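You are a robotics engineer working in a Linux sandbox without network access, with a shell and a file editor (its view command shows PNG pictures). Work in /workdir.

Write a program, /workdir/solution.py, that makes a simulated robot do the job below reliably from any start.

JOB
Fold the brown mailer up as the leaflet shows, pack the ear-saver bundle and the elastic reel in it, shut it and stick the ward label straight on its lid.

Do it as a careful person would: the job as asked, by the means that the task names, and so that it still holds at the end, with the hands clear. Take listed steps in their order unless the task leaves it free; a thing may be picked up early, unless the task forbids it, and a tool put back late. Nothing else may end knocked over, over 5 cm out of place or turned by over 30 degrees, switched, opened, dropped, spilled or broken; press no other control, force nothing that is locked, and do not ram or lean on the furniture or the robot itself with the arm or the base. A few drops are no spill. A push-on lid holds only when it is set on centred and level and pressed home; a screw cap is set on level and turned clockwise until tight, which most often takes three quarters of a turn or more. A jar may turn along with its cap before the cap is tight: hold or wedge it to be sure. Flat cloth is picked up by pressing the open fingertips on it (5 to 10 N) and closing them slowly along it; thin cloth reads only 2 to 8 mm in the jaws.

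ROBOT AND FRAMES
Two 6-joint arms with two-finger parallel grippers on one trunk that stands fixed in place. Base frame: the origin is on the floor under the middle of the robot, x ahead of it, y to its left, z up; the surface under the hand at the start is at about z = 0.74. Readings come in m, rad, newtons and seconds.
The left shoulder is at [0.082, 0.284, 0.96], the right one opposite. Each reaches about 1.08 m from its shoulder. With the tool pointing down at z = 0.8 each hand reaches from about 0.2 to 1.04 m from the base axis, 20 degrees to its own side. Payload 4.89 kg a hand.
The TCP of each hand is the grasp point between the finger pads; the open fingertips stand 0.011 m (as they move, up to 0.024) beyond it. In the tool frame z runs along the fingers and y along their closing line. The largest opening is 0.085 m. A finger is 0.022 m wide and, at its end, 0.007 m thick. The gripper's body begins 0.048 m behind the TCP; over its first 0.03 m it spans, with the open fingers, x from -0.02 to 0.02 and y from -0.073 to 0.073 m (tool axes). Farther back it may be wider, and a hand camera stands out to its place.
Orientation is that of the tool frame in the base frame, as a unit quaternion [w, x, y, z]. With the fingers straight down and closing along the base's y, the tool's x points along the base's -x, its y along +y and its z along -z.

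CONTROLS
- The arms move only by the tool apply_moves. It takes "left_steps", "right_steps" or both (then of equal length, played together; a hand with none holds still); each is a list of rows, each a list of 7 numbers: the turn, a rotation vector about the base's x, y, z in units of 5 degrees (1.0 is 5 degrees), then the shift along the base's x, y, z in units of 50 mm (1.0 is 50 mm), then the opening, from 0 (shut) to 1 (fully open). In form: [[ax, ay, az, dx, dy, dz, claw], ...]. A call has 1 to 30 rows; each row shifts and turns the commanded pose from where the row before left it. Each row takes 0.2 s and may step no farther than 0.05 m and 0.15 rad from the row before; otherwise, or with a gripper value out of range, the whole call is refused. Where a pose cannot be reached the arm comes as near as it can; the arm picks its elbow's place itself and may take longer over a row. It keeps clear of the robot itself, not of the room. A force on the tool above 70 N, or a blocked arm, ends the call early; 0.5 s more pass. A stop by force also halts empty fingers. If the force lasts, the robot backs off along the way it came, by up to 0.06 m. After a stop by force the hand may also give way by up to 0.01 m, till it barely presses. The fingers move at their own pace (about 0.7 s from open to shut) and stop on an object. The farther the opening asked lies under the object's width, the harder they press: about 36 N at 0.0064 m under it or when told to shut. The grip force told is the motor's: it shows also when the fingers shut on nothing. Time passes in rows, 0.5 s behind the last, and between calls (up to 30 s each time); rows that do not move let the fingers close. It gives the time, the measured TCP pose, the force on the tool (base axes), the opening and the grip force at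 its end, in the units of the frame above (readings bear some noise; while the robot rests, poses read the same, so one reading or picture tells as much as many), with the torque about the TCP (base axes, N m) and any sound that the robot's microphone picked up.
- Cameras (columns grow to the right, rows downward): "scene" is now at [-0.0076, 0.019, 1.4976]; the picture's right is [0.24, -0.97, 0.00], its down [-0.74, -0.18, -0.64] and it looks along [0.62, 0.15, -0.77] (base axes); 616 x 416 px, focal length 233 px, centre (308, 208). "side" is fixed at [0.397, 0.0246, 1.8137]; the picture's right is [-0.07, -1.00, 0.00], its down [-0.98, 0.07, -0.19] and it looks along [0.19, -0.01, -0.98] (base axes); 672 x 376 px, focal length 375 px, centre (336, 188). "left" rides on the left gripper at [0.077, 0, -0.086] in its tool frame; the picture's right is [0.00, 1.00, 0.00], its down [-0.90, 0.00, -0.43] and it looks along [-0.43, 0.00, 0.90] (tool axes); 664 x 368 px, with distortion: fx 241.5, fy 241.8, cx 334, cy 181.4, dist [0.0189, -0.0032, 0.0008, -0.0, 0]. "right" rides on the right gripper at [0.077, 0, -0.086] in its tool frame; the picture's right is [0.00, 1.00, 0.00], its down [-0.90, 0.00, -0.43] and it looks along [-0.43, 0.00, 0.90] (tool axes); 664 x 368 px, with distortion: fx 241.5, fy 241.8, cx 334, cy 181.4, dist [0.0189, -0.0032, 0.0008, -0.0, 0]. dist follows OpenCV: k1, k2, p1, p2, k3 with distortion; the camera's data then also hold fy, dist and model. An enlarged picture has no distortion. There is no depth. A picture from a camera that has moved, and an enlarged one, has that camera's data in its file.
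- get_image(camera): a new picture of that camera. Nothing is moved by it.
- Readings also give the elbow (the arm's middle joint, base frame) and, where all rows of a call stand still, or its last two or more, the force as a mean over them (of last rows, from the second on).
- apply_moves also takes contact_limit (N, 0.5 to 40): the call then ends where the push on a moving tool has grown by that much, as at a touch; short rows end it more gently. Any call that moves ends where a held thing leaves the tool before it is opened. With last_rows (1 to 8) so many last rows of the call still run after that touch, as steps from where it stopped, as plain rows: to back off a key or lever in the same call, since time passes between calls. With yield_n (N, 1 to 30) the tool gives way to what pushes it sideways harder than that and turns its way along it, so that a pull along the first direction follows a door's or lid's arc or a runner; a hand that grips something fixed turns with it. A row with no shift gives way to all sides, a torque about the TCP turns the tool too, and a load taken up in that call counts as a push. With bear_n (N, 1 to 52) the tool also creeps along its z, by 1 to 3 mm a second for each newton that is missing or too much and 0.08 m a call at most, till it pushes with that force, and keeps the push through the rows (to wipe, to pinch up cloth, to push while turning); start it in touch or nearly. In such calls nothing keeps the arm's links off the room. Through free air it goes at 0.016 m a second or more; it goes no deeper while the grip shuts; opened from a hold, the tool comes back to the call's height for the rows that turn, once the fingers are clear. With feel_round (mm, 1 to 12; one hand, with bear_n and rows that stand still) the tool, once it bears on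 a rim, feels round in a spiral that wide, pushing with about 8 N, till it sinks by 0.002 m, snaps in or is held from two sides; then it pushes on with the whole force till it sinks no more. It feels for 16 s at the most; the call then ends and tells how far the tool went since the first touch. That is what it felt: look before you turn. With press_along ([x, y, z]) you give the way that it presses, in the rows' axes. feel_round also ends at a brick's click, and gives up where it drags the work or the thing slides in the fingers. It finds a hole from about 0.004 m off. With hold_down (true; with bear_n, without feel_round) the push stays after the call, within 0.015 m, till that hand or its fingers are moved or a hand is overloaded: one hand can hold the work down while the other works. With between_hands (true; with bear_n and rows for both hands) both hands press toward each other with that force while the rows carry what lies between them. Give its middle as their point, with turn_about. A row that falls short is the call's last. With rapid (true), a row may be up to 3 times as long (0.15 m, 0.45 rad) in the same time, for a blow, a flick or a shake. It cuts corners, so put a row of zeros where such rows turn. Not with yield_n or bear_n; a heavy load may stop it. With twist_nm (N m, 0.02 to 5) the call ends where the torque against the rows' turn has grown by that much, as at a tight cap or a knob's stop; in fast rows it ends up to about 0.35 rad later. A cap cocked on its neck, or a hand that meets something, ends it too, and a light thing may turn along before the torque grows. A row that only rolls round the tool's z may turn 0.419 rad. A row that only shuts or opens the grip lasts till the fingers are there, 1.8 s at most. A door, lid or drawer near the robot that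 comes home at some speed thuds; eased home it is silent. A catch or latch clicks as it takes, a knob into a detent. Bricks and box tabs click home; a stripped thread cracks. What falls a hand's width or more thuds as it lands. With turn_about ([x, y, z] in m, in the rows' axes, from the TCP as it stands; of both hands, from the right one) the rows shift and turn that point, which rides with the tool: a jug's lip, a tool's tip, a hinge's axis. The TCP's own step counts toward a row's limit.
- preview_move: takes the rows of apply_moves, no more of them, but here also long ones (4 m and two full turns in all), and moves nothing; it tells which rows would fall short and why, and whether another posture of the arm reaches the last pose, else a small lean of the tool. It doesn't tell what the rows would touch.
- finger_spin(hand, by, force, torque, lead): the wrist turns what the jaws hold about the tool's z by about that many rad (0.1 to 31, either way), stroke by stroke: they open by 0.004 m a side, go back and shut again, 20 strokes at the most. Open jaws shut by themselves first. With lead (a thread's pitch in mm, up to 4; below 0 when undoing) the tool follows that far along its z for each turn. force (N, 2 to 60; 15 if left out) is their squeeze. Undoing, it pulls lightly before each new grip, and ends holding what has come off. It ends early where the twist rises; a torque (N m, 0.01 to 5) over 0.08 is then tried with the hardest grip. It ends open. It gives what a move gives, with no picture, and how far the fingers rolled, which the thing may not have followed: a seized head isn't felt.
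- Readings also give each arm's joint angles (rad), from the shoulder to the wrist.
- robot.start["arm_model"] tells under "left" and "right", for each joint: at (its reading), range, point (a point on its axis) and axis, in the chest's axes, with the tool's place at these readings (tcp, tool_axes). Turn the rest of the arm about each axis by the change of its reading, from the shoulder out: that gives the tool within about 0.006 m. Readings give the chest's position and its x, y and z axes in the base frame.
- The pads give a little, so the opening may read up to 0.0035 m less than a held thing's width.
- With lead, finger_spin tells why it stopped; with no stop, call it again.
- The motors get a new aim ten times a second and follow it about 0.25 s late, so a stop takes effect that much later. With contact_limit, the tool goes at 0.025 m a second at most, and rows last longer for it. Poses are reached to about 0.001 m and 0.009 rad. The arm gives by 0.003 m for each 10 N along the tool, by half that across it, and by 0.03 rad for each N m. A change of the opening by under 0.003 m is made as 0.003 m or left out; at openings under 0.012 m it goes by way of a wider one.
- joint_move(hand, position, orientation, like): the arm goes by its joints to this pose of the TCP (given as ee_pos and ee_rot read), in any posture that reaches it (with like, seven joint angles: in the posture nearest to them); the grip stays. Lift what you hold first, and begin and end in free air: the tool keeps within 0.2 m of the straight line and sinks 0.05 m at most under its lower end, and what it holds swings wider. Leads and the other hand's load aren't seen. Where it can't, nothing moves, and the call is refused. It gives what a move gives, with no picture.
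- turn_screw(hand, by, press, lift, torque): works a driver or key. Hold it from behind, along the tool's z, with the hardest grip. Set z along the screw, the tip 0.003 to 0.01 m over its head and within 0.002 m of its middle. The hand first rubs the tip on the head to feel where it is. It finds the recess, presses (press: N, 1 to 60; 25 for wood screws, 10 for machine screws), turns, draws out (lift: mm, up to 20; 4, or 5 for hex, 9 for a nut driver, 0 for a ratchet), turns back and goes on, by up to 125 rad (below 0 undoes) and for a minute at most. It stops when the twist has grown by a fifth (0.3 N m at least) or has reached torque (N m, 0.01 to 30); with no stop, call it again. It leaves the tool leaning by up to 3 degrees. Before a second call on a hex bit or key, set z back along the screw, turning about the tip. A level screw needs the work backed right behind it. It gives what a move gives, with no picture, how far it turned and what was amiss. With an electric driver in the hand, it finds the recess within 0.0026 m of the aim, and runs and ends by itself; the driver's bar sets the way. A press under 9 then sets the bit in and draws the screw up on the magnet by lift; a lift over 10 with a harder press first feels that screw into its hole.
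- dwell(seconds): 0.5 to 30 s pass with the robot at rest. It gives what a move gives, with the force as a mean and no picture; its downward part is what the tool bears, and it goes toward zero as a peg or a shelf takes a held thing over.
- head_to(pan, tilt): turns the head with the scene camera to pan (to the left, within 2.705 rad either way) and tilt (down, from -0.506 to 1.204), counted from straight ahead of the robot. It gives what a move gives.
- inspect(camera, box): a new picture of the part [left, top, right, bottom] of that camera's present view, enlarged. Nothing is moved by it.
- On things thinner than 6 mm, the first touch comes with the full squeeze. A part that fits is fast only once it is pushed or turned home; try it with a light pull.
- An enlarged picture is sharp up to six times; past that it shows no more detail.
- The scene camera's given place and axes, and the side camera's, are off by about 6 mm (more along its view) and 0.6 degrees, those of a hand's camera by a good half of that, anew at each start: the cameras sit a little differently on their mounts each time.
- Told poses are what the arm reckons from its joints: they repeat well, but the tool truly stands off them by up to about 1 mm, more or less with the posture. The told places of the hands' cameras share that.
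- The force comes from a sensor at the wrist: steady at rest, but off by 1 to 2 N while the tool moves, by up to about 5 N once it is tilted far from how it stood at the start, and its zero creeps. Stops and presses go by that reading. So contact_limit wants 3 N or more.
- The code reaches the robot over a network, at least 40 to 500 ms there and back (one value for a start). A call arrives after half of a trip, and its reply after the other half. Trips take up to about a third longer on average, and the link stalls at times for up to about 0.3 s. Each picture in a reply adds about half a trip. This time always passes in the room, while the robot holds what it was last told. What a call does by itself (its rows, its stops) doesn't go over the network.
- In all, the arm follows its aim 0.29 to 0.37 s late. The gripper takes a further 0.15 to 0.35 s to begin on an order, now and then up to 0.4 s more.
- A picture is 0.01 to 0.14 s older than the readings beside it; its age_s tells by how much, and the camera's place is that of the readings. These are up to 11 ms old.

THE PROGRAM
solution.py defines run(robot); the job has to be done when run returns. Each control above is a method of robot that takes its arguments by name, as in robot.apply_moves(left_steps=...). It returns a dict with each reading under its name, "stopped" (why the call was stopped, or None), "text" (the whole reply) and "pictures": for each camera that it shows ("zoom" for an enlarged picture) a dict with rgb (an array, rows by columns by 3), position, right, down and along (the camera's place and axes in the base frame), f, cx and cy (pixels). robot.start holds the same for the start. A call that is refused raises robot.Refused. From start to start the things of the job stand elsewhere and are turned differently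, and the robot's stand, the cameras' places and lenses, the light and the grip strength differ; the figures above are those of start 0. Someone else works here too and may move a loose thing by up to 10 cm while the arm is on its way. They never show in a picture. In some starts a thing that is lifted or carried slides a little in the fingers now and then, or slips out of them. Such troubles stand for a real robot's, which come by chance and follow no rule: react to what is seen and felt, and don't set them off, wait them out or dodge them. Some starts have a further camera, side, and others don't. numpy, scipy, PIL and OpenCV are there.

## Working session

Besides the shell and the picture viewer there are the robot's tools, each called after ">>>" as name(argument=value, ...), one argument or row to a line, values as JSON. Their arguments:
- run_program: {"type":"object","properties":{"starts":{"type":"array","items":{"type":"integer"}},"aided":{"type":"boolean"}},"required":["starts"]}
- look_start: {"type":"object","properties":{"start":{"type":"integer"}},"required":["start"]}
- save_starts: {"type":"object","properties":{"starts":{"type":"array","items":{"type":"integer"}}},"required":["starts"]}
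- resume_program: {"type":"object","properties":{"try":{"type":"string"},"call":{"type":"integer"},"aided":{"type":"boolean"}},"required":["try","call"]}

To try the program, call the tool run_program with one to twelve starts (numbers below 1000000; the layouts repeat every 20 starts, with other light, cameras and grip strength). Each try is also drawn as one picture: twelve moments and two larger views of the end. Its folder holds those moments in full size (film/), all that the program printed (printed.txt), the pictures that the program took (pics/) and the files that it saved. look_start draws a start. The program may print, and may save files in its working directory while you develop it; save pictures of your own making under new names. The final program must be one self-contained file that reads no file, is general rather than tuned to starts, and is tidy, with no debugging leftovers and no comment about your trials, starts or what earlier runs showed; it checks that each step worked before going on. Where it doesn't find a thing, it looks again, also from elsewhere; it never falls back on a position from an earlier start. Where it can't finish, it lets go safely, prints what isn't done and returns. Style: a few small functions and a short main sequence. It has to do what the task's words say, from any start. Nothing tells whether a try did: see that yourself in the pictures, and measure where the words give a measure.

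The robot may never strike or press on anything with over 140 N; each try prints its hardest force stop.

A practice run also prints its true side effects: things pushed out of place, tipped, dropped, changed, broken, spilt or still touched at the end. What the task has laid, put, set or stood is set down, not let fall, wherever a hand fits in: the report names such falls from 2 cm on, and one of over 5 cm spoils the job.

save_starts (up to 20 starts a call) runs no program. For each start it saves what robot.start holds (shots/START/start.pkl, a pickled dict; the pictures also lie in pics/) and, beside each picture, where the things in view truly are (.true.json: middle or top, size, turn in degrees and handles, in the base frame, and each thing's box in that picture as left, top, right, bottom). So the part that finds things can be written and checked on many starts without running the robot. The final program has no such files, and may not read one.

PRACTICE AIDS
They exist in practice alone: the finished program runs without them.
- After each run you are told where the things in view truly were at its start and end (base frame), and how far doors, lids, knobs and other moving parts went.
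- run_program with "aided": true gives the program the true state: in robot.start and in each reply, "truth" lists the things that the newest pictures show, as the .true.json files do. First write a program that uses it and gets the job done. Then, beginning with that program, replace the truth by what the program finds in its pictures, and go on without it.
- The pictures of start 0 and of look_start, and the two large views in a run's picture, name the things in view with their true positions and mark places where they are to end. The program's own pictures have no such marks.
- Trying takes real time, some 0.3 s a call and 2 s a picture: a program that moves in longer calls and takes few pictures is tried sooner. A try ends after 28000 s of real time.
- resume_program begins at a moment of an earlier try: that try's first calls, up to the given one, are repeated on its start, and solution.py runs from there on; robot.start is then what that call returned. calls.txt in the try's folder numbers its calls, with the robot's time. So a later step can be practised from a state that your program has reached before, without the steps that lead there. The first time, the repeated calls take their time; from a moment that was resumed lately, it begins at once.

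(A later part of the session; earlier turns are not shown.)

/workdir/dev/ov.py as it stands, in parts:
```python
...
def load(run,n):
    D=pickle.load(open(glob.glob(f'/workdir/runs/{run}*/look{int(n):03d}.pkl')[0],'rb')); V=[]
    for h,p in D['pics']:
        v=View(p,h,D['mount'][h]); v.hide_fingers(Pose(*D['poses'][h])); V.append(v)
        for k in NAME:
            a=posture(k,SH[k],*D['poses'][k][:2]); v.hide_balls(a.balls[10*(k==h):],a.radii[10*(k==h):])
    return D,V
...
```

```bash
cd /workdir/dev; cat w.py off.py ed.py; dev=1; ./lq 66 | cut -c1-260 | head -90
```

```text
# ======== dev wrapper: logs, truth, checkpoints
import sys,os,glob,pickle,time,traceback,inspect as _insp
from PIL import Image as _Im
START=int(os.getcwd().split('start')[-1].split('_')[0]); LOG=open('log.txt','w'); TR={}; SEEN=set(); NCALL=[0]; BENCH=[]
def P(*a): print(*a,file=LOG,flush=True)
def V(v,d=0): return '['+' '.join(f'%.{d}f'%x for x in v)+']'
TN={'bundle':'ear-saver bundle','reel':'elastic reel','feeder':'ward label','mailer':'brown mailer'}
def tplace(n):
    t=TR.get(TN[n])
    if not(t and TN[n] in SEEN): return None
    p=np.array([t['centre'][0]*1e3,t['centre'][1]*1e3,t['yaw']])
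    if n=='feeder': p[:2]=Frame(*p).to_base((0,47.5,0))[:2]
    return p
def angles(): return ' '.join(f"{''.join(x[0] for x in k.split())}={TR[k]['now']:.0f}" for k in sorted(SEEN) if 'now' in TR[k] and abs(TR[k]['now'])>1.5 and not 86<TR[k]['now']<95)
def terr(n,pl,fr):
    t=tplace(n)
    if t is None: return ''
    e=np.array(pl)-t; return 'err'+V([*(np.r_[e[:2],0]@fr.R)[:2],wrap(e[2],{'bundle':180,'reel':1e-3}.get(n,360))],1)+(f" tilt{TR[TN[n]]['tilt']}" if TR[TN[n]]['tilt'] else '')
class Proxy:
    def __init__(s,r): s.r=r; s.start=r.start; s.Refused=r.Refused
    def __getattr__(s,k):
        f=getattr(s.r,k)
        def g(**kw):
            NCALL[0]+=1; r=f(**kw)
            if k=='get_image':
                for t in r.get('truth') or []: n=t['name'].replace('brown mailer ',''); TR[n]=t; SEEN.add(n)
            else:
                SEEN.clear()
                if r.get('stopped') and 'by as much as' not in r['stopped']: P(f'  #{NCALL[0]} STOP',r['stopped'][8:75])
                for l in r['text'].splitlines():
                    if 'heard' in l: P(f'  #{NCALL[0]}',l[:60])
            return r
        return g
def hook(owner,name,after):
    f=getattr(owner,name) if owner else globals()[name]
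    def g(*a,**k):
        r=f(*a,**k)
        if not isinstance(a[0],Rehearsal): after(r,*a,**k)
        return r
    setattr(owner,name,g) if owner else globals().__setitem__(name,g)
def peek(tag,arms):
    if not AIDED[0]: return
    arms.robot.get_image(camera='side' if 'side' in CAMS else 'scene'); P(f' #{NCALL[0]} {tag}',angles(),terr('mailer',arms.frame.place,arms.frame))
AIDED=[False]; CAMS=[]
def _keep(r,b,*hands): pickle.dump(dict(frame=b.arms.frame.place,folds=dict(b.folds),mount=b.mount_errors,poses={h:tuple(b.arms.measured(h)) for h in NAME},pics=[(v.hand,v.picture) for v in r],truth={k:TR[k] for k in SEEN}),open(f'look{NCALL[0]:03d}.pkl','wb'))
_vi=View.__init__
def _vinit(s,picture,*a): _vi(s,picture,*a); s.picture=picture
View.__init__=_vinit
hook(Bench,'look',_keep)
hook(Bench,'measure',lambda r,b,h,*c:P(f'#{NCALL[0]} meas',V(b.arms.frame.place),'q%.2f'%r,terr('mailer',b.arms.frame.place,b.arms.frame),V([b.folds[k] for k in c]) if c else '',angles() if c else ''))
hook(Bench,'calibrate',lambda r,b:P(f'#{NCALL[0]} cal',terr('mailer',b.arms.frame.place,b.arms.frame)))
hook(Bench,'find',lambda r,b,n,*a:P(f'#{NCALL[0]} find',n,V(b.in_frame(b.places[n]))+terr(n,b.places[n],b.arms.frame) if r else 'NOT SEEN'))
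TERMS=['sup','tip']+[h+t for h in 'LR' for t in('far','near','roll','self','room','arm')]
def _room(o,b,mv,*a):
    r=Rehearsal(b.arms.shoulder,{h:watch(h) for h in NAME},lambda a:mv(a,o)); sp=r.spares(b.room,b.arms.frame.place,MAILER)
    P(f'#{NCALL[0]} room',V(b.arms.frame.place),o,','.join(t+'%.0f'%s.min() for t,s in zip(TERMS,sp) if s.size and s.min()<15))
hook(Bench,'find_in_box',lambda r,b,n,*a:P(f'#{NCALL[0]} inbox',n,V(b.in_frame(b.places[n]))+terr(n,b.places[n],b.arms.frame) if r else 'NOT SEEN'))
hook(Bench,'make_room',_room)
hook(Bench,'carry',lambda r,b,h,i,s:P(f'#{NCALL[0]} carried',i,V(s)))
hook(Bench,'drag_to',lambda r,b,g:P(f'#{NCALL[0]}  drag',V(g),'' if np.allclose(g,b.arms.frame.place) else 'NOTE card'))
hook(None,'fit_label',lambda r,v,f,*a:P(f'#{NCALL[0]} label',r if r is None else V(r,1)))
hook(None,'let_go',lambda r,a:P(f'#{NCALL[0]} NOTE let go:',sys.exc_info()[1]))
PEEK=['fold_ears','roll_side','fold_wings','shut_lid']
for _n in PEEK: hook(None,_n,lambda r,arms,*a,_n=_n:peek(_n,arms))
def run(robot):
    AIDED[0]='truth' in robot.start; CAMS[:]=robot.start.get('pictures') or ['scene']; px=Proxy(robot); b=Bench(Arms(px)); i0=0; t0=time.time()
    if robot.start['time']>0:
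        for f in sorted(glob.glob(f'/workdir/runs/*start{START}*/ck_*.pkl')):
            d=pickle.load(open(f,'rb'))
            if abs(d['time']-robot.start['time'])<0.051 and np.allclose(d['pos'],robot.start['left_ee_pos']+robot.start['right_ee_pos'],atol=3e-4): D=d
        b.__dict__.update(D['bench']); b.room=Room.__new__(Room); b.room.__dict__.update(D['room']); b.arms.frame=Frame(*D['frame']); b.arms.aims={h:Pose(*p) for h,p in D['aims'].items()}
        NCALL[0]=D['n']; i0=D['i']+1; CAMS[:]=D['cams']
    for i,(name,f) in list(enumerate(STAGES))[i0:]:
        try: f(b)
        except Exception as e:
            P(f'#{NCALL[0]} FAIL',repr(e)[:160],'@',' '.join(x.name for x in traceback.extract_tb(e.__traceback__)[1:] if x.name!='g'),'' if isinstance(e,Failed) else traceback.extract_tb(e.__traceback__)[-1].lineno)
            peek('end',b.arms); let_go(b.arms); break
        b.arms.wait(0.5); r=b.arms.reply
        pickle.dump(dict(i=i,n=NCALL[0],time=r['time'],pos=r['left_ee_pos']+r['right_ee_pos'],bench={k:v for k,v in b.__dict__.items() if k not in('arms','room')},room=b.room.__dict__,frame=b.arms.frame.place,aims={h:tuple(p) for h,p in b.arms.aims.items()},cams=list(CAMS)),open(f'ck_{i}.pkl','wb'))
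        P(f'== {i} call {NCALL[0]} t={r["time"]:.0f} wall={time.time()-t0:.0f}')
        if i==globals().get('STOP'): break
"""offline bench from a run's checkpoint + look"""
exec(open('/workdir/dev/ov.py').read().split("if __name__")[0])
for f in('p4_bench','p5_job'): exec(open(f'/workdir/dev/{f}.py').read())
np.set_printoptions(precision=0,suppress=True,linewidth=200)
TERMS=['sup','tip']+[h+t for h in 'LR' for t in('far','near','roll','self','room','arm')]
class Fake(Arms):
    def __init__(s,poses,frame): s.shoulder=SH; s.frame=Frame(*frame); s.aims={h:Pose(*p) for h,p in poses.items()}; s.clicks=0; s.trace=[]
    def measured(s,h): return s.aims[h]
    def play(s,paths,**o):
        for row in zip(*paths.values()): s.aims.update(zip(paths,row)); s.trace.append(dict(s.aims))
def bench_at(run,ck,look):
    d=glob.glob(f'/workdir/runs/{run}*')[0]; D=pickle.load(open(f'{d}/ck_{ck}.pkl','rb')); L,V=load(run,look)
    b=Bench(Fake(L['poses'],L['frame'])); b.__dict__.update(D['bench']); b.room=Room.__new__(Room); b.room.__dict__.update(D['room']); b.folds=L['folds']; return b
def report(trace):
    P={h:posture(h,SH[h],np.array([t[h].p for t in trace]),np.array([t[h].R for t in trace])) for h in NAME}
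    for h in NAME:
        a=P[h]; print(NAME[h],'span',a.span[::3],'\n roll',a.roll[::3],'\n self',gap_between(a.balls[:,:13],a.radii[:13],a.balls[:,-9:],a.radii[-9:])[::3])
    print('arm',gap_between(P[1].balls,P[1].radii,P[-1].balls,P[-1].radii)[::3])
def sub(f,a,b,n=1):
    s=open(f).read(); assert s.count(a)>=1,(f,a); open(f,'w').write(s.replace(a,b) if n==0 else s.replace(a,b,n))
def between(f,a,b,new):
    s=open(f).read(); i=s.index(a); j=s.index(b,i) if b else len(s); open(f,'w').write(s[:i]+new+s[j:])
066_start220 |0:7 
  #13 STOP in row 4 (left hand): the force on the tool passed its limit at 70 d 
  #23 STOP in row 7 (left hand): the force on the tool passed its limit at 70 d 
  #33 STOP in row 6 (left hand): the force on the tool passed its limit at 70 d d d d d d  [569 77 -42] 1 sup13,Lroom11 |1:134 
  #155 meas [571 27 -76] q0.49 err[0.3 0.3 0.3] 
  #166 meas [600 -9 -80] q0.46 err[1.0 2.2 1.2] 
  #177 meas [589 18 -81] q0.45 err[1.2 2.2 1.0] 
  #188 meas [600 -4 -78] q0.46 err[0.5 2.5 0.5] 
  #199 meas [569 42 -80] q0.47 err[1.0 2.0 0.4] 
  #210 meas [599 2 -77] q0.46 err[1.2 1.1 0.8] 
  #221 meas [569 27 -79] q0.46 err[0.9 2.8 0.8]  [569 27 -79] -1 Lroom15 c2 c2 |2:295  [567 23 -80] (-1,(1,1,24),-1) |3:332 |4:372 
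  #374 find feeder [7 1 -1]err[0.4 -5.1 1.1] 
  #374 label [-1.2 3.4 -1.0] 
  #385 label [0.4 3.2 -2.0] 
  #407 label [0.5 -0.6 -0.3] |5:408
066_start226 |0:7 d 
  #17 meas [450 -289 265] q0.55 err[3.7 -4.7 0.4] d 
  #27 meas [438 -277 262] q0.49 err[3.0 -4.1 0.7] d d 
  #49 find reel [-206 95 -263]err[-0.5 -7.3 -0.0] 
  #51 find reel [-199 97 -265]err[6.2 -5.2 0.0] 
  #53 find reel [-206 95 -263]err[-0.2 -7.2 -0.0] 
  #55 find reel [-199 97 -265]err[6.3 -4.8 -0.0] 
  #57 find reel [-206 94 -263]err[-0.4 -7.4 -0.0] 
  #59 find reel [-199 97 -264]err[6.2 -4.9 -0.0] 
  #61 find reel [-206 95 -264]err[-0.2 -7.3 -0.0] 
  #63 find reel [-199 97 -263]err[6.4 -5.0 -0.0] 
  #65 find reel [-206 94 -264]err[-0.2 -7.4 0.0] 
  #67 find reel [-199 97 -262]err[6.2 -5.0 -0.0] 
  #69 find reel [-206 94 -266]err[-0.1 -7.6 0.0] 
  #71 find reel [-200 97 -262]err[6.0 -5.0 -0.0] 
  #71 FAIL Failed('the reel could not be picked up') @ fold_walls make_room clear_away pick 
  #72 end err[4.0 -3.5 0.9] 
  #74 NOTE let go: the reel could not be picked up
066_start233 |0:7 
  #21 carried bundle [635 -71 180] 
  #35 carried reel [273 -69 0] d d d  [402 -246 261] -1 Larm12,Rnear8 |1:136  [403 -345 259] 1 
  #176 STOP in row 2 (right hand): the force on the tool passed its limit at 70 c2 
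  #178 NOTE let go: an arm did not get there: stopped in row 2 (right hand): the force on the tool passed its limit at 70 N (the readings are from after the stop); the commanded pose is now the measured one c2 |2:225 
  #239 carried bundle [353 -133 60]  [551 -131 244] (-1,(1,-1,35),-1) 
  #254 find bundle [67 -177 -184]err[-20.0 1.3 0.0] 
  #256 find bundle [73 -177 -184]err[-14.2 1.3 0.5] 
  #302 FAIL Failed('the bundle is not at its place in the box') @ pack pack_item 
  #303 end liw=86 rwt=86 err[-0.2 1.7 -0.3] 
  #305 NOTE let go: the bundle is not at its place in the box
066_start301 |0:7 d d  [633 -133 314] 1 sup13,Lroom4 |1:74  [630 -182 301] -1 Lroom9 c2 c2 |2:160  [632 -147 300] (-1,(1,1,24),-1) |3:207 |4:247 
  #249 label [-1.7 3.2 -0.9] 
  #260 label [0.7 2.1 -1.0] 
  #282 label [2.0 -0.8 -1.2] |5:283
066_start303 |0:7 
  #21 carried bundle [616 -22 180] 
  #24 find reel [-263 254 -284]err[-0.5 -5.3 0.0] 
  #36 find reel [205 159 -286]err[-5.3 0.6 -0.0] 
  #36 carried reel [530 -564 120] d d d  [376 -197 267] -1 Rnear7,Rroom9 |1:135  [383 -264 271] 1 c2 c2 |2:218 
  #232 carried bundle [316 -63 30]  [526 -104 248] (-1,(1,-1,24),-1) |3:280 |4:319 
  #321 label [2.4 3.4 1.1] 
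  #333 label [-3.6 4.0 0.3] 
  #355 label [-2.1 -1.0 -0.5] |5:356
066_start305 |0:7 d  [573 3 261] -1 Lroom11 |1:64  [642 -120 285] -1 c2 c2 |2:152  [638 -124 284] (-1,(1,1,24),-1) |3:189 |4:229 
  #231 label [-0.0 4.2 -0.5] 
  #242 label [5.3 7.3 -8.5] 
  #264 FAIL Failed('the mailer does not look as it should') @ stick_label measure 
  #265 end llw=103 l=56 rlw=103 tf=20 err[-44.6 43.4 0.6] 
  #267 NOTE let go: the mailer does not look as it should
066_start307 |0:7 d d d d d d d  [612 -8 -120] -1 |1:124  [647 -39 -83] -1 c2 c2 |2:207  [647 -41 -83] (-1,(1,1,24),-1) |3:244 |4:283 
  #285 find feeder [6 -6 3]err[-0.3 -4.6 1.2] 
  #285 label [-1.7 2.8 -1.1] 
  #296 label [0.5 3.4 -0.6] 
  #318 label [2.3 -0.7 -0.6] |5:319
066_start308 |0:7 d d d  [608 73 248] -1 Rroom14 |1:84 
  #98 carried bundle [515 405 210]  [627 51 272] -1 c2 c2 |2:185  [629 48 272] (-1,(1,-1,24),-1) 
  #189 find bundle [-315 -157 -239]err[4.4 1.5 2.8] |3:226 |4:266 
  #268 label [2.7 3.9 1.4] 
  #279 label [-4.2 2.1 0.3] 
  #301 label [1.1 -0.3 -0.4] |5:302
066_start309 |0:7 
  #10 meas [735 10 303] q0.56 err[-4.6 1.2 0.2] d 
  #17 meas [683 -23 281] q0.57 err[-5.0 2.0 -0.1] d  [664 13 245] -1 |1:74  [626 -11 305] 1 Lnear12,Lroom9,Rfar3 c2 c2 |2:188  [639 -5 298] (-1,(1,1,24),-1) |3:242 |4:282 
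  #284 label [-0.7 3.6 -0.7] 
  #295 label [2.8 4.0 -1.6] 
  #317 label [0.5 0.2 0.2] |5:318
066_start311 |0:7 
  #21 carried bundle [642 -1 180] 
  #35 carried reel [660 -76 150] d d d d  [392 -183 262] -1 |1:122  [416 -194 273] 1 c2 c2 |2:205  [439 -91 251] (-1,(1,1,24),-1) Rnear13 |3:252 |4:292 
  #297 label [-1.3 3.1 -0.9] 
  #310 label [1.2 2.8 0.1] 
  #332 label [1.6 0.9 -1.0] |5:333
066_start42 |0:7 
  #10 meas [611 -35 25] q0.74 err[-4.9 2.9 -0.3] d d  [587 -53 -14] 1 Larm12,Rroll14 |1:75  [537 -35 -89] -1 c2 c2 |2:159  [539 -38 -89] (-1,(1,1,24),-1) |3:196 |4:235 
  #237 label [-1.0 3.7 -0.7] 
  #248 label [1.0 3.2 0.3] 
```

```bash
cd /workdir/dev; cat p0_base.py; cat p3_plan.py
```

```text
"""Fold a roll-end mailer, pack it, shut it and label it, with two arms.

Lengths are in mm and angles in degrees. Most moves are written in the mailer's frame: the origin lies under
the middle of its floor, x runs to its right along the front wall, y toward the lid and z up from the table.
"""
import re
from collections import namedtuple
from contextlib import contextmanager, suppress
from functools import partial, reduce
from itertools import permutations, product

import cv2
import numpy as np
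from scipy import ndimage, optimize
from scipy.spatial.transform import Rotation

LEFT, RIGHT = -1, 1
NAME = {LEFT: 'left', RIGHT: 'right'}
X, Y, Z = np.eye(3)
FRONT = -Y
TABLE = 740


class Failed(Exception):
    """A step did not work."""


# ---------------------------------------------------------------- geometry

def cos_sin(angle):
    return np.cos(np.radians(angle)), np.sin(np.radians(angle))


def unit(v):
    v = np.asarray(v, float)
    return v / np.linalg.norm(v, axis=-1, keepdims=True)


def turn(axis, angle):
    return Rotation.from_rotvec(np.multiply.outer(np.radians(angle), unit(axis))).as_matrix()


def wrap(angle, period=360):
    return (angle + period / 2) % period - period / 2


def lean(x=0, y=0):
    """The direction from the fingertips to the wrist, leaning by these angles toward x and y."""
    return unit([np.tan(np.radians(x)), np.tan(np.radians(y)), 1])


def finger_reach(width):
    """How far the fingertips stand beyond the TCP at this opening."""
    return np.sqrt(57.5 ** 2 - (width / 2 - 5.7) ** 2) - 33.2


class Pose(namedtuple('Pose', 'p R width')):
    """The TCP's place, the tool's axes and the opening of a hand."""

    def by(self, x=0, y=0, z=0, width=None):
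        return Pose(self.p + (x, y, z), self.R, self.width if width is None else width)

    def above(self, height, width=None):
        return self.by(z=max(0, height - self.tip[2]), width=width)

    @property
    def tip(self):
        return self.p + self.R[..., 2] * finger_reach(self.width)


def tip_at(point, up, camera, width=0, finger=None):
    """The pose with the fingertips' middle at point, the wrist toward up and the camera toward camera.

    With finger, a direction, point is the inner edge of the fingertip on that side."""
    z = -unit(up)
    x = unit(camera - z * np.dot(camera, z))
    y = np.cross(z, x)
    aside = 0 if finger is None else np.sign(y @ finger) * width / 2
    return Pose(np.asarray(point, float) - z * finger_reach(width) - y * aside, np.c_[x, y, z], width)


def touching(point, normal, up, camera=FRONT, gap=0):
    """The pose with the shut fingertips against a face that has this point and normal."""
    R = tip_at(point, up, camera).R
    return tip_at(point + normal * (np.abs(normal @ R[:, :2]) @ (11, 6.5) + gap), up, camera)


class Frame:
    """A place and a turn on the table."""

    def __init__(self, x, y, yaw):
        self.origin, self.yaw, self.R = np.array([x, y, TABLE], float), yaw, turn(Z, yaw)

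    @property
    def place(self):
        return np.array([*self.origin[:2], self.yaw])

    def to_base(self, points):
        return self.origin + np.asarray(points, float) @ self.R.T

    def from_base(self, points):
        return (points - self.origin) @ self.R

    def pose_to_base(self, pose):
        return Pose(self.to_base(pose.p), self.R @ pose.R, pose.width)

    def pose_from_base(self, pose):
        return Pose(self.from_base(pose.p), self.R.T @ pose.R, pose.width)


# ---------------------------------------------------------------- the arms

UPPER_ARM, FOREARM, WRIST_ASIDE, WRIST_LINK, WRIST_TO_TCP = 425, 392, 134, 100, 242
Posture = namedtuple('Posture', 'balls radii span roll')


def posture(hand, shoulder, p, R):
    """The arm for TCP poses in the base frame: balls that cover it, the span from its shoulder to its
    wrist and the angle of its last joint."""
    z = R[..., 2]
    wrist = p - WRIST_TO_TCP * z
    flat = (wrist - shoulder)[..., :2]
    aside = np.arcsin(np.minimum(1, WRIST_ASIDE / np.linalg.norm(flat, axis=-1)))
    pan = np.arctan2(flat[..., 1], flat[..., 0]) - hand * aside
    out = np.stack([np.cos(pan), np.sin(pan), 0 * pan], -1)
    inward = hand * np.cross(Z, out)
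    link = unit(np.cross(z, np.cross(Z, out)))
    end = wrist - WRIST_LINK * link - WRIST_ASIDE * inward
    span = np.linalg.norm(end - shoulder, axis=-1)
    along = unit(end - shoulder)
    part = np.clip((UPPER_ARM ** 2 - FOREARM ** 2 + span ** 2) / (2 * span), -UPPER_ARM, UPPER_ARM)[..., None]
    elbow = shoulder + part * along + np.sqrt(UPPER_ARM ** 2 - part ** 2) * np.cross(along, np.cross(Z, out))
    roll = np.degrees(np.arctan2(-(R[..., 1] * link).sum(-1), -(R[..., 0] * link).sum(-1)))
    rods = [(p - 30 * z - 42 * R[..., 1], p - 30 * z + 42 * R[..., 1], 3, 20),
            (p - 64 * z - 45 * R[..., 1], p - 64 * z + 45 * R[..., 1], 2, 22),
            (p - 96 * z + 80 * R[..., 0], p, 1, 28),
            (p - 105 * z, wrist - 25 * z, 4, 42),
            (end + WRIST_ASIDE * inward - 25 * link, end - 20 * inward, 3, 45),
            (end, elbow, 7, 45),
            (elbow + 138 * inward, shoulder + 138 * inward, 7, 62),
            (shoulder + 0 * p, shoulder - 120 * Z + 0 * p, 2, 70)]
    balls = [a + (b - a) * t for a, b, n, _ in rods for t in np.linspace(0, 1, n)]
    return Posture(np.stack(balls, -2).astype('f'), np.array([r for *_, n, r in rods for _ in range(n)], 'f'), span, roll)


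def gap_between(balls, radii, others, other_radii):
    squares = (balls ** 2).sum(-1)[..., None] + (others ** 2).sum(-1)[..., None, :] - 2 * balls @ np.swapaxes(others, -1, -2)
    return (np.sqrt(np.abs(squares)) - (radii[:, None] + other_radii)).min((-2, -1))


class Arms:
    """Moves the hands through poses given in the present frame."""

    def __init__(self, robot):
        self.robot, self.reply, self.clicks = robot, robot.start, 0
        self.frame = Frame(0, 0, 0)
        chest = np.array(robot.start['chest position'])
        self.shoulder = {h: (chest + robot.start['arm_model'][NAME[h]]['point'][0]) * 1000 for h in NAME}
        self.aims = {h: self.measured(h) for h in NAME}

    def measured(self, hand):
        w, x, y, z = self.reply[NAME[hand] + '_ee_rot']
        return Pose(np.array(self.reply[NAME[hand] + '_ee_pos']) * 1000, Rotation.from_quat([x, y, z, w]).as_matrix(),
                    float(np.clip(self.reply[NAME[hand] + '_width'] * 1000, 0, 85)))

    def aim(self, hand):
        return self.frame.pose_from_base(self.aims[hand])

    def force(self, hand):
        return np.array(self.reply.get(NAME[hand] + '_mean force', self.reply[NAME[hand] + '_force'])) @ self.frame.R

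    def roll(self, hand, pose):
        pose = self.frame.pose_to_base(pose)
        return posture(hand, self.shoulder[hand], pose.p, pose.R).roll

    def settle(self, hand):
        self.aims[hand] = self.measured(hand)._replace(width=self.aims[hand].width)

    def wait(self, seconds):
        self.reply = self.robot.dwell(seconds=seconds)

    def rows(self, hand, path):
        return [[*map(float, Rotation.from_matrix(b.R @ a.R.T).as_rotvec(degrees=True) / 5),
                 *map(float, (b.p - a.p) / 50), float(b.width / 85)] for a, b in zip([self.aims[hand]] + path, path)]

    def interpolate(self, ways, step):
        """Equally long paths from the hands' aims through their poses, by at most step a row."""
        paths = {h: [self.aims[h]] for h in ways}
        for hand, path in paths.items():
            for b in ways[hand]:
                a = path[-1]
                spin = Rotation.from_matrix(b.R @ a.R.T).as_rotvec()
                count = np.ceil(max(0.1, np.linalg.norm(b.p - a.p) / step, np.linalg.norm(spin) / 0.14) - 1e-6)
                path += [Pose(a.p + (b.p - a.p) * t, Rotation.from_rotvec(spin * t).as_matrix() @ a.R, b.width)
                         for t in np.arange(1, count + 1) / count]
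        count = max(map(len, paths.values()))
        return {h: path[1:] + path[-1:] * (count - len(path)) for h, path in paths.items()}

    def play(self, paths, **options):
        """Runs the paths. Returns whether a touch ended them early."""
        while any(paths.values()):
            part = {h: path[:30] for h, path in paths.items()}
            self.reply = self.robot.apply_moves(**{NAME[h] + '_steps': self.rows(h, part[h]) for h in part}, **options)
            self.clicks += sum(line.count('click') for line in self.reply['text'].splitlines() if 'heard' in line)
            self.aims.update({h: part[h][-1] for h in part})
            stopped = self.reply['stopped'] or ''
            if not stopped and all(np.linalg.norm(self.measured(h).p - self.aims[h].p) < 30 for h in part):
                paths = {h: path[30:] for h, path in paths.items()}
                continue
            row = int(re.search(r'row (\d+)|$', stopped)[1] or 1)
            rest = {h: paths.get(h, [])[row:] or [self.aims[h]] for h in NAME}
            for hand in NAME if stopped else part:
                self.settle(hand)
            if 'left the tool' in stopped:
                paths = self.interpolate(rest, 45)
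            elif 'contact_limit' in options and stopped:
                return True
            else:
                raise Failed('an arm did not get there: ' + (stopped or 'out of reach'))
        return False

    def move_both(self, ways, step=45, **options):
        ways = {h: [self.frame.pose_to_base(pose) for pose in poses] for h, poses in ways.items()}
        return self.play(self.interpolate(ways, step), **options)

    def move(self, hand, poses, step=45, **options):
        return self.move_both({hand: poses}, step, **options)

    def fly_both(self, ways, step=45):
        """A move through free air, after which the hands' aims are where they stand."""
        self.move_both(ways, step)
        for hand in ways:
            self.settle(hand)

    def fly(self, hand, poses, step=45):
        self.fly_both({hand: poses}, step)

    def travel(self, goals, height, bend=0, step=45):
        """Hands rise to this height and go to their goals from above, without winding a wrist past its stop.
        The way bends away from the shoulder by bend."""
        ways = {}
        for hand, goal in goals.items():
            start, over = self.aim(hand).above(height), goal.above(height)
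            ways[hand] = [start]
            for t in (0.25, 0.5, 0.75):
                point = (1 - t) * start.tip + t * over.tip
                point += 4 * t * (1 - t) * bend * unit((point - self.frame.from_base(self.shoulder[hand])) * (1, 1, 0))
                pose = tip_at(point, -(1 - t) * start.R[:, 2] - t * over.R[:, 2], start.R[:, 0], goal.width)
                unwind = self.roll(hand, pose) - (1 - t) * self.roll(hand, start) - t * self.roll(hand, over)
                ways[hand].append(pose._replace(R=pose.R @ turn(Z, unwind)))
            ways[hand] += [over, goal]
        self.fly_both(ways, step)


# ---------------------------------------------------------------- finding room to work

def bare_table(view):
    """The pixels of smooth and pale regions."""
    shade = cv2.GaussianBlur(view.light, (0, 0), 1) + 0.01
    rough = cv2.morphologyEx(shade, cv2.MORPH_GRADIENT, round_kernel(2)) / shade
    bare = np.zeros(shade.shape, 'u1')
    for roughest, darkest in ((0.1, 0.8), (0.05, 0.9)):
        labels, count = ndimage.label((shade > 0.5) & (view.brown < 0.45) & (rough < roughest) & (view.clear > 0))
        bare |= np.r_[False, ndimage.mean(shade, labels, np.arange(1, count + 1)) > darkest][labels]
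    return cv2.dilate(bare, round_kernel(2))


class Room:
    """Where the table is and what stands on it, as distances on a grid."""
    CELL, TALL = 8, 280
    GRID = level_grid((700, 0), 1200, CELL, TABLE)

    def __init__(self, views, known):
        """Reads the table from pictures. Whatever is on it besides the known solids counts as tall."""
        bare, covered = np.zeros((2,) + self.GRID.shape[:2])
        for view in views:
            open_view, plain = view.clear * (1 - cv2.dilate(view.silhouette(known), round_kernel(6))), bare_table(view)
            bare += view.sample(view.clear * plain, self.GRID) > 0.5
            covered += view.sample(open_view * (1 - plain), self.GRID) > 0.5
        things = cv2.dilate(footprint(known, self.GRID), round_kernel(6)) > 0
        bare = cv2.morphologyEx((bare > covered).astype('u1'), cv2.MORPH_OPEN, round_kernel(2)) > 0
        labels, _ = ndimage.label(bare | things)
        places = self.GRID[bare & (labels == np.bincount(labels[things]).argmax())]
        table = footprint([places], self.GRID) > 0
        free = cv2.morphologyEx((bare | things).astype('u1'), cv2.MORPH_OPEN, round_kernel(5))
        tall = cv2.morphologyEx(self.behind_edge(places) * (1 - free), cv2.MORPH_OPEN, round_kernel(3))
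        self.support = self.distance(~table)
        self.things = {'tall': (self.TALL, self.distance(tall > 0)), 'robot': (60, self.distance(self.GRID[..., 0] < 160))}

    def behind_edge(self, places):
        """The cells that may be table: those behind the longest edge that the seen part turns to the robot."""
        corners = cv2.approxPolyDP(cv2.convexHull(places[:, :2].astype('f')), 12, True)[:, 0]
        edges = np.roll(corners, -1, 0) - corners
        facing = corners[:, 0] * edges[:, 1] - corners[:, 1] * edges[:, 0] < 0
        along = unit([*edges[np.argmax(np.linalg.norm(edges, axis=1) * facing)], 0])
        inside = np.ones(self.GRID.shape[:2], 'u1')
        for axis in (along, np.cross(Z, along)):
            low, high = (places @ axis).min(), (places @ axis).max()
            inside &= ((self.GRID @ axis > low + 25) | (high < 0)) & ((self.GRID @ axis < high - 25) | (low > 0))
        return inside

    def distance(self, mask):
        """How far each cell lies outside the mask; below zero inside it."""
        return ((ndimage.distance_transform_edt(~mask) - ndimage.distance_transform_edt(mask)) * self.CELL).astype('f')

    def distance_from(self, solids):
        return self.distance(footprint(solids, self.GRID) > 0)

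    def put(self, name, solids):
        self.things[name] = np.vstack(solids)[:, 2].max() - TABLE, self.distance_from(solids)

    def look_up(self, field, points):
        cells = ((points[..., :2] - self.GRID[0, 0, :2]) / self.CELL + 0.5).astype(int).clip(0, len(field) - 1)
        return field[cells[..., 1], cells[..., 0]]

    def clearance(self, points, ignoring=()):
        """How far points are from the things that stand on the table."""
        gaps = []
        for height, field in map(self.things.get, set(self.things) - set(ignoring)):
            aside, over = self.look_up(field, points), points[..., 2] - TABLE - height
            gaps.append(np.where(over > 0, np.hypot(np.maximum(aside, 0), over), aside))
        return np.min(gaps, axis=0)


class Rehearsal(Arms):
    """Goes through moves without the robot, to tell how much room the arms would have to spare."""

    def __init__(self, shoulder, start, moves=None, frame=Frame(0, 0, 0)):
        self.shoulder, self.frame, self.clicks, self.aims, self.moments = shoulder, frame, 0, {}, []
        self.play({h: [self.frame.pose_to_base(pose)] for h, pose in start.items()})
        if moves:
            moves(self)
        kept, marks = [], np.zeros((0, 3 * len(start), 3))
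        for moment in self.moments:
            mark = [pose.p + pose.R @ arm for pose in moment.values() for arm in (0 * Z, -240 * Z, 80 * X)]
            if (np.linalg.norm(marks - mark, axis=2).max(1) > 45).all():
                kept.append(moment)
                marks = np.r_[marks, [mark]]
        self.poses = {h: Pose(*map(np.array, zip(*(moment[h] for moment in kept)))) for h in start}
        tips = np.array([pose.tip + side * pose.R[:, 1] * pose.width / 2
                         for moment in self.moments for pose in moment.values() for side in NAME])
        self.tips = tips[np.unique((tips / 12).round(), axis=0, return_index=True)[1]]

    def play(self, paths, **options):
        for row in zip(*paths.values()):
            self.aims.update(zip(paths, row))
            self.moments.append({h: self.aim(h) for h in self.aims})

    def force(self, hand):
        return np.zeros(3)

    def settle(self, hand):
        pass

    def wait(self, seconds):
        pass

    def postures(self, places):
        return {h: posture(h, self.shoulder[h], carried(places, poses.p), turn(Z, places[:, 2])[:, None] @ poses.R)
                for h, poses in self.poses.items()}

    def spares(self, room, places, ignoring=()):
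        """The room that is left to each limit, for each place of the frame and each moment."""
        arms, places = self.postures(np.atleast_2d(places)), np.atleast_2d(places)
        spare = [room.look_up(room.support, carried(places, self.tips[self.tips[:, 2] < 5])) - 5,
                 room.clearance(carried(places, self.tips), ignoring) - 10]
        for hand, (balls, radii, span, roll) in arms.items():
            spare += [790 - span, span - 185, 4 * (168 - np.abs(roll)),
                      gap_between(balls[..., :13, :], radii[:13], balls[..., -9:, :], radii[-9:]) - 20,
                      (room.clearance(balls[..., :-9, :], ignoring) - radii[:-9]).min(-1) - 5]
            if -hand in arms:
                spare.append(gap_between(balls, radii, arms[-hand].balls[..., 10:, :], radii[10:]) - 25)
        return spare

    def hands_apart(self):
        """The gap between the two hands at each moment."""
        left, right = (posture(h, self.shoulder[h], *self.poses[h][:2]) for h in NAME)
        return gap_between(left.balls[:, :10], left.radii[:10], right.balls[:, :10], right.radii[:10])

    def leeway(self, room, places, ignoring=()):
        """For each place of the frame, the least room that is left anywhere."""
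        return np.hstack(self.spares(room, places, ignoring)).min(1)

    def low_parts(self, place, height=35):
        """Solids that cover where the arms come below this height."""
        parts = [(tip, 12) for tip in Frame(*place).to_base(self.tips)]
        for arm in self.postures(place[None]).values():
            parts += [part for balls in arm.balls[0] for part in zip(balls, arm.radii)]
        return [ball + disc(radius, 0, 0) for ball, radius in parts if ball[2] - radius < TABLE + height]


def carried(places, points):
    """Points of a frame that stands at each of the places (x, y, yaw), in the base frame."""
    return points @ np.swapaxes(turn(Z, places[:, 2]), 1, 2) + (places * (1, 1, 0) + TABLE * Z)[:, None]


def outline(solids):
    points = along_edges(solids, edge_samples(solids))
    return points[np.unique((points / 22).round(), axis=0, return_index=True)[1]]


Slide = namedtuple('Slide', 'worth leeway way')


class Slides:
    """The places to which the mailer can be slid from where it is, and the effort that it takes."""
    PIVOT, STEPS = np.array([0, 50, 0]), np.array([20, 20, 7.5])
    LATTICE = np.moveaxis(np.mgrid[-16:17, -16:17, -24:25], 0, -1)

    def __init__(self, room, frame, solids, ignoring):
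        pivots = self.LATTICE.reshape(-1, 3) * self.STEPS + (*frame.to_base(self.PIVOT)[:2], frame.yaw)
        self.places, points = pivots - turn(Z, pivots[:, 2]) @ self.PIVOT, outline(solids)
        self.spare = np.concatenate([np.minimum(
            room.clearance(carried(part, points), ignoring).min(1),
            room.look_up(room.support, carried(part, block(-60, 60, 0, 80, 0, 0))).min(1))
            for part in np.array_split(self.places, 60)])
        toll = np.interp(self.spare, (-20, 5, 30), (2000, 120, 20)).reshape(self.LATTICE.shape[:3])
        self.effort = np.where(self.LATTICE.any(-1), np.inf, 0)
        for _ in range(70):
            self.effort = np.minimum(self.effort, ndimage.minimum_filter(self.effort, 3) + toll
                                     + 0.1 * np.linalg.norm(self.LATTICE, axis=-1))

    def best(self, leeway):
        """The slide to the place where leeway(places) is best for the effort."""
        def worth(spare, effort):
            return np.interp(spare, (-500, 4, 18), (-1500, 4, 18)) - 10 * (effort > 0) - effort / 60

        effort = self.effort.ravel()
        hope = worth(self.spare + 5, effort)
        best = (-np.inf, 0, 0)
        for part in np.array_split(np.argsort(-hope)[:12000], 200):
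            if hope[part[0]] < best[0]:
                break
            spare = np.minimum(leeway(self.places[part]), self.spare[part] + 5)
            best = max(best, *zip(worth(spare, effort[part]), spare, part))
        return Slide(*best[:2], self.way_to(best[2]))

    def way_to(self, number):
        """The places from the present one to this one, in straight stretches of at most five steps."""
        shape = self.effort.shape
        way, spare = [np.array(np.unravel_index(number, shape))], self.spare.reshape(shape)
        while self.effort[tuple(way[0])] > 0:
            near = (way[0] + np.argwhere(np.ones((3, 3, 3))) - 1).clip(0, np.subtract(shape, 1))
            way.insert(0, near[self.effort[tuple(near.T)].argmin()])

        def least(cells):
            return min(15, spare[tuple(np.round(cells).astype(int).T)].min())

        corners = [0]
        while corners[-1] < len(way) - 1:
            i = corners[-1]
            corners.append(max(k for k in range(i + 1, min(i + 6, len(way)))
                               if least(np.linspace(way[i], way[k], k - i + 1)) >= least(way[i:k + 1])))
        return self.places.reshape(*shape, 3)[tuple(np.array(way)[corners].T)]
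```

```bash
cd /workdir/runs; tail -25 066_start233/log.txt | cut -c1-150; ls 066_start305 066_start305/film | tr '\n' ' '; sed -n '/^== 4/,$p' 066_start305/log.txt; tail -32 066_start305/calls.txt | cut -c1-170
```

```text
 #219 roll_side liw=86 rwt=86 err[0.1 -0.4 -0.7]
#224 meas [407 -344 259] q0.88 err[-0.7 1.1 -0.6] [-0 0] liw=86 rwt=86
== 2 call 225 t=533 wall=1490
#227 find bundle [-309 175 -259]err[-0.0 1.0 0.4]
#229 find bundle [-309 176 -259]err[0.2 2.4 0.1]
#239 find bundle [-199 -92 -200]err[-0.6 0.4 -0.2]
#239 carried bundle [353 -133 60]
#250 meas [551 -131 244] q0.89 err[0.1 0.5 0.2]  
#250 room [551 -131 244] (-1, (1, -1, 35), -1) 
#252 find bundle [86 -178 -184]err[-1.2 -0.1 0.0]
#254 find bundle [67 -177 -184]err[-20.0 1.3 0.0]
#256 find bundle [73 -177 -184]err[-14.2 1.3 0.5]
#267 inbox bundle [12 -25 -181]err[-1.0 -0.8 0.1]
#270 meas [553 -132 244] q0.88 err[-0.3 0.8 0.1]  
#275 inbox bundle [11 -28 -180]err[-2.0 0.2 -0.0]
#278 meas [551 -131 244] q0.90 err[-0.6 1.4 -0.6]  
#283 inbox bundle [12 -27 -181]err[-2.2 -0.1 0.8]
#286 meas [551 -131 244] q0.90 err[-0.1 1.7 0.1]  
#291 inbox bundle [12 -28 -181]err[-1.6 -0.4 0.1]
#294 meas [550 -130 244] q0.89 err[-0.7 1.4 0.1]  
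#299 inbox bundle [12 -27 -180]err[-2.6 0.1 0.8]
#302 meas [549 -130 244] q0.88 err[-0.2 1.7 -0.3]  
#302 FAIL Failed('the bundle is not at its place in the box') @ pack pack_item 
 #303 end liw=86 rwt=86 err[-0.2 1.7 -0.3]
#305 NOTE let go: the bundle is not at its place in the box
066_start305: calls.txt ck_0.pkl ck_1.pkl ck_2.pkl ck_3.pkl ck_4.pkl film film.png log.txt look003.pkl look006.pkl look010.pkl look017.pkl look021.pkl look024.pkl look027.pkl look051.pkl look063.pkl look074.pkl look077.pkl look082.pkl look092.pkl look116.pkl look126.pkl look151.pkl look154.pkl look156.pkl look167.pkl look170.pkl look172.pkl look174.pkl look185.pkl look188.pkl look214.pkl look228.pkl look231.pkl look239.pkl look242.pkl look261.pkl look264.pkl pics printed.txt solution.py  066_start305/film: 00_0s.png 01_27s.png 02_56s.png 03_81s.png 04_106s.png 05_152s.png 06_204s.png 07_257s.png 08_325s.png 09_401s.png 10_499s.png 11_600s.png == 4 call 229 t=514 wall=1550
#231 find feeder [5 3 2]err[-1.4 -4.4 0.7]
#231 label [-0.0 4.2 -0.5]
#239 meas [650 -122 279] q0.91 err[0.1 -1.8 -0.4]  
#242 label [5.3 7.3 -8.5]
#264 FAIL Failed('the mailer does not look as it should') @ stick_label measure 
 #265 end llw=103 l=56 rlw=103 tf=20 err[-44.6 43.4 0.6]
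#267 NOTE let go: the mailer does not look as it should
236 534.0 s apply_moves
237 536.1 s apply_moves
238 539.3 s apply_moves
239 539.5 s get_image
240 545.4 s apply_moves
241 546.5 s apply_moves
242 546.7 s get_image
243 549.1 s apply_moves
244 552.8 s apply_moves
245 555.3 s apply_moves
246 556.8 s apply_moves
247 557.9 s apply_moves
248 560.1 s apply_moves
249 562.4 s apply_moves
250 567.0 s apply_moves
251 569.2 s apply_moves
252 571.3 s apply_moves
253 573.4 s apply_moves
254 575.5 s apply_moves
255 577.6 s apply_moves
256 579.7 s apply_moves
257 581.8 s apply_moves
258 583.9 s apply_moves
259 586.0 s apply_moves
260 588.0 s apply_moves
261 588.2 s get_image
262 592.8 s apply_moves
263 593.1 s get_image
264 593.5 s get_image
265 596.3 s get_image
266 598.3 s apply_moves
267 600.2 s apply_moves
```

```bash
cd /workdir/dev; cat ov.py | head -40; cat > /tmp/m.py <<'E'
import pickle,sys,numpy as np,cv2
from PIL import Image
def pics(run,ns):
    out=[]
    for n in ns:
        D=pickle.load(open(f'/workdir/runs/{run}/look{n:03d}.pkl','rb'))
        out+=[p['rgb'] for h,p in D['pics']]
    while len(out)%2: out.append(out[0]*0)
    Image.fromarray(np.vstack([np.hstack(out[i:i+2]) for i in range(0,len(out),2)])).save('/tmp/a.png')
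pics(sys.argv[1],map(int,sys.argv[2:]))
E
python /tmp/m.py 066_start305 239 242 261 264
```

```text
"""overlay: python ov.py run_start:look[:k=v,...] ...  (draws model with the truth or given folds)"""
for f in('p0_base','p1_view','p2_moves','p3_plan'): exec(open(f'/workdir/dev/{f}.py').read())
import pickle,sys,glob
from PIL import Image
SH={h:np.array([60,-420*h,960.]) for h in NAME}
def load(run,n):
    D=pickle.load(open(glob.glob(f'/workdir/runs/{run}*/look{int(n):03d}.pkl')[0],'rb')); V=[]
    for h,p in D['pics']:
        v=View(p,h,D['mount'][h]); v.hide_fingers(Pose(*D['poses'][h])); V.append(v)
        for k in NAME:
            a=posture(k,SH[k],*D['poses'][k][:2]); v.hide_balls(a.balls[10*(k==h):],a.radii[10*(k==h):])
    return D,V
def paint(v,solids,S=1):
    im=(np.clip(v.rgb*(0.6+0.4*v.clear[...,None]),0,1.15)*220).astype('u1'); im=cv2.resize(im,None,fx=S,fy=S,interpolation=cv2.INTER_CUBIC)
    for s in solids: cv2.polylines(im,[(((v.project(s[len(s)//2:])+.5)*S-.5)*8).round().astype('i')],True,(0,255,0),1,shift=3)
    return im
def show(ims,c=2):
    ims=ims+[ims[0]*0]*(-len(ims)%c); Image.fromarray(np.vstack([np.hstack(ims[i:i+c]) for i in range(0,len(ims),c)])).save('/tmp/a.png')
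if __name__=='__main__':
    ims=[]
    for a in sys.argv[1:]:
        run,n,*r=a.split(':',2); D,V=load(run,n); folds={**D['folds'],**(eval(r[0]) if r else {})}
        ims+=[paint(v,standing(mailer(folds),D['frame'])) for v in V]
    show(ims)
```

View /tmp/a.png

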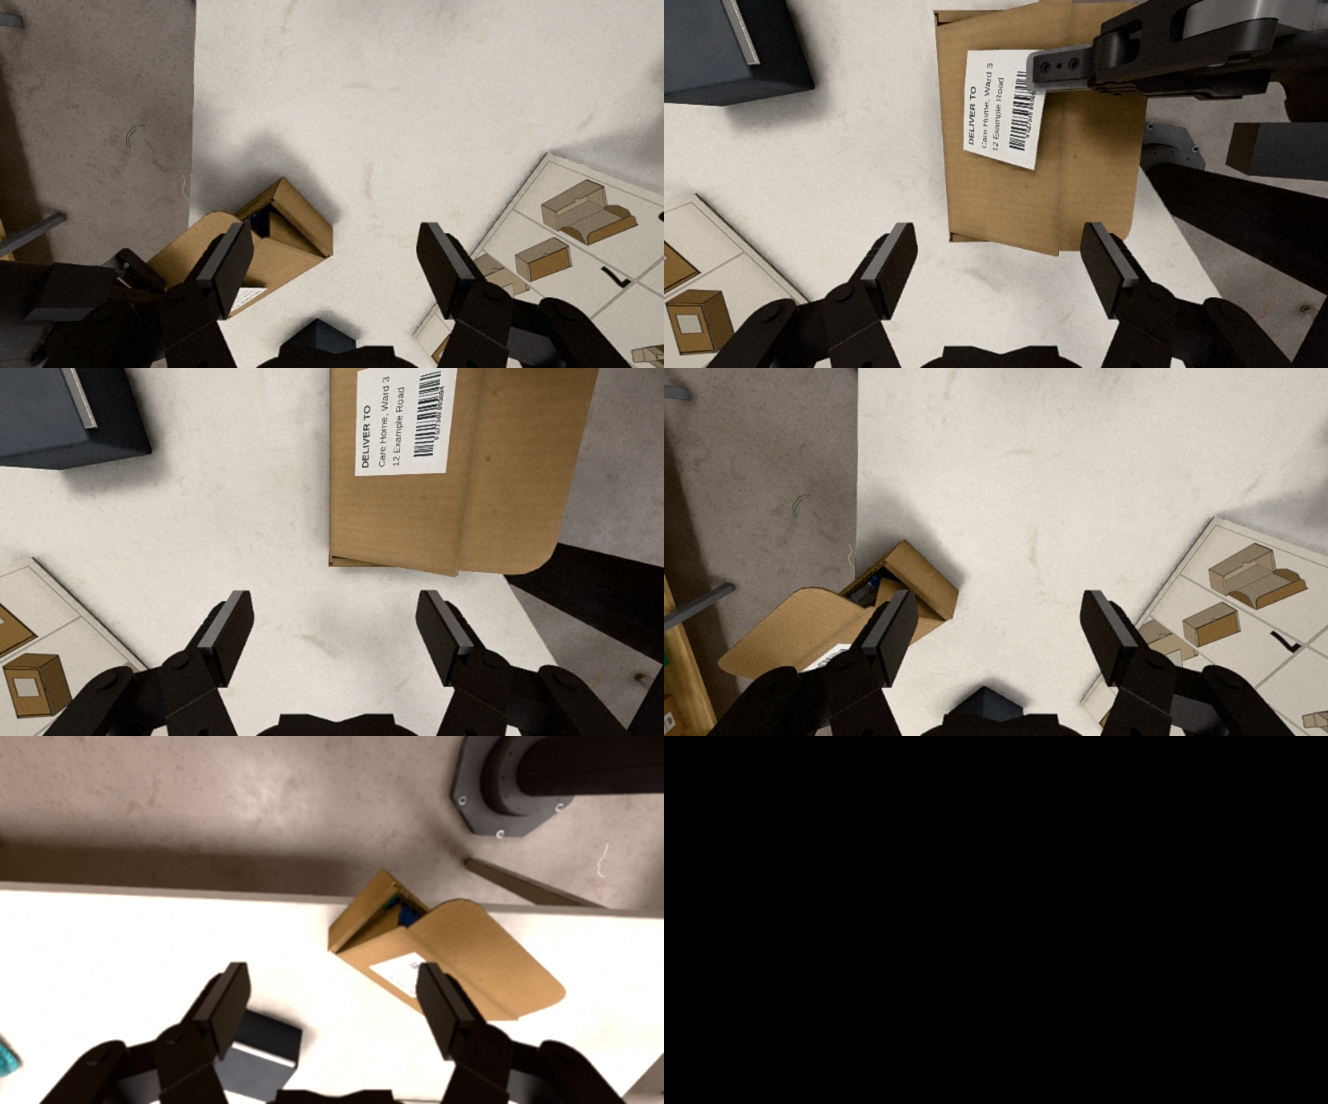

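```bash
cd /workdir/dev; sed -n '/^== 3/,/^== 4/p' ../runs/066_start305/log.txt; sed -n 226,240p ../runs/066_start305/calls.txt | tr '\n' ';'; python /tmp/m.py 066_start305 228 231 239
```

```text
== 3 call 189 t=418 wall=1156
 #206 fold_wings llw=104 rlw=172 err[-1.1 -1.4 0.7]
  #211 STOP in row 5 (left hand): the held thing left the tool; the commanded p
#214 meas [639 -123 284] q0.89 err[-2.2 -0.1 0.3] [7 110] llw=103 l=6 rlw=103 tf=67
 #221 shut_lid llw=103 l=68 rlw=103 tf=39 err[-1.5 -1.3 0.3]
#228 meas [650 -122 279] q0.94 err[-0.3 -0.8 0.2] [91] llw=103 rlw=103 tf=20
== 4 call 229 t=514 wall=1550
226 511.7 s apply_moves;227 511.9 s get_image;228 512.3 s get_image;229 514.4 s dwell;230 518.3 s apply_moves;231 518.6 s get_image;232 522.0 s apply_moves;233 523.7 s apply_moves;234 525.6 s apply_moves;235 532.5 s apply_moves;236 534.0 s apply_moves;237 536.1 s apply_moves;238 539.3 s apply_moves;239 539.5 s get_image;240 545.4 s apply_moves;
```

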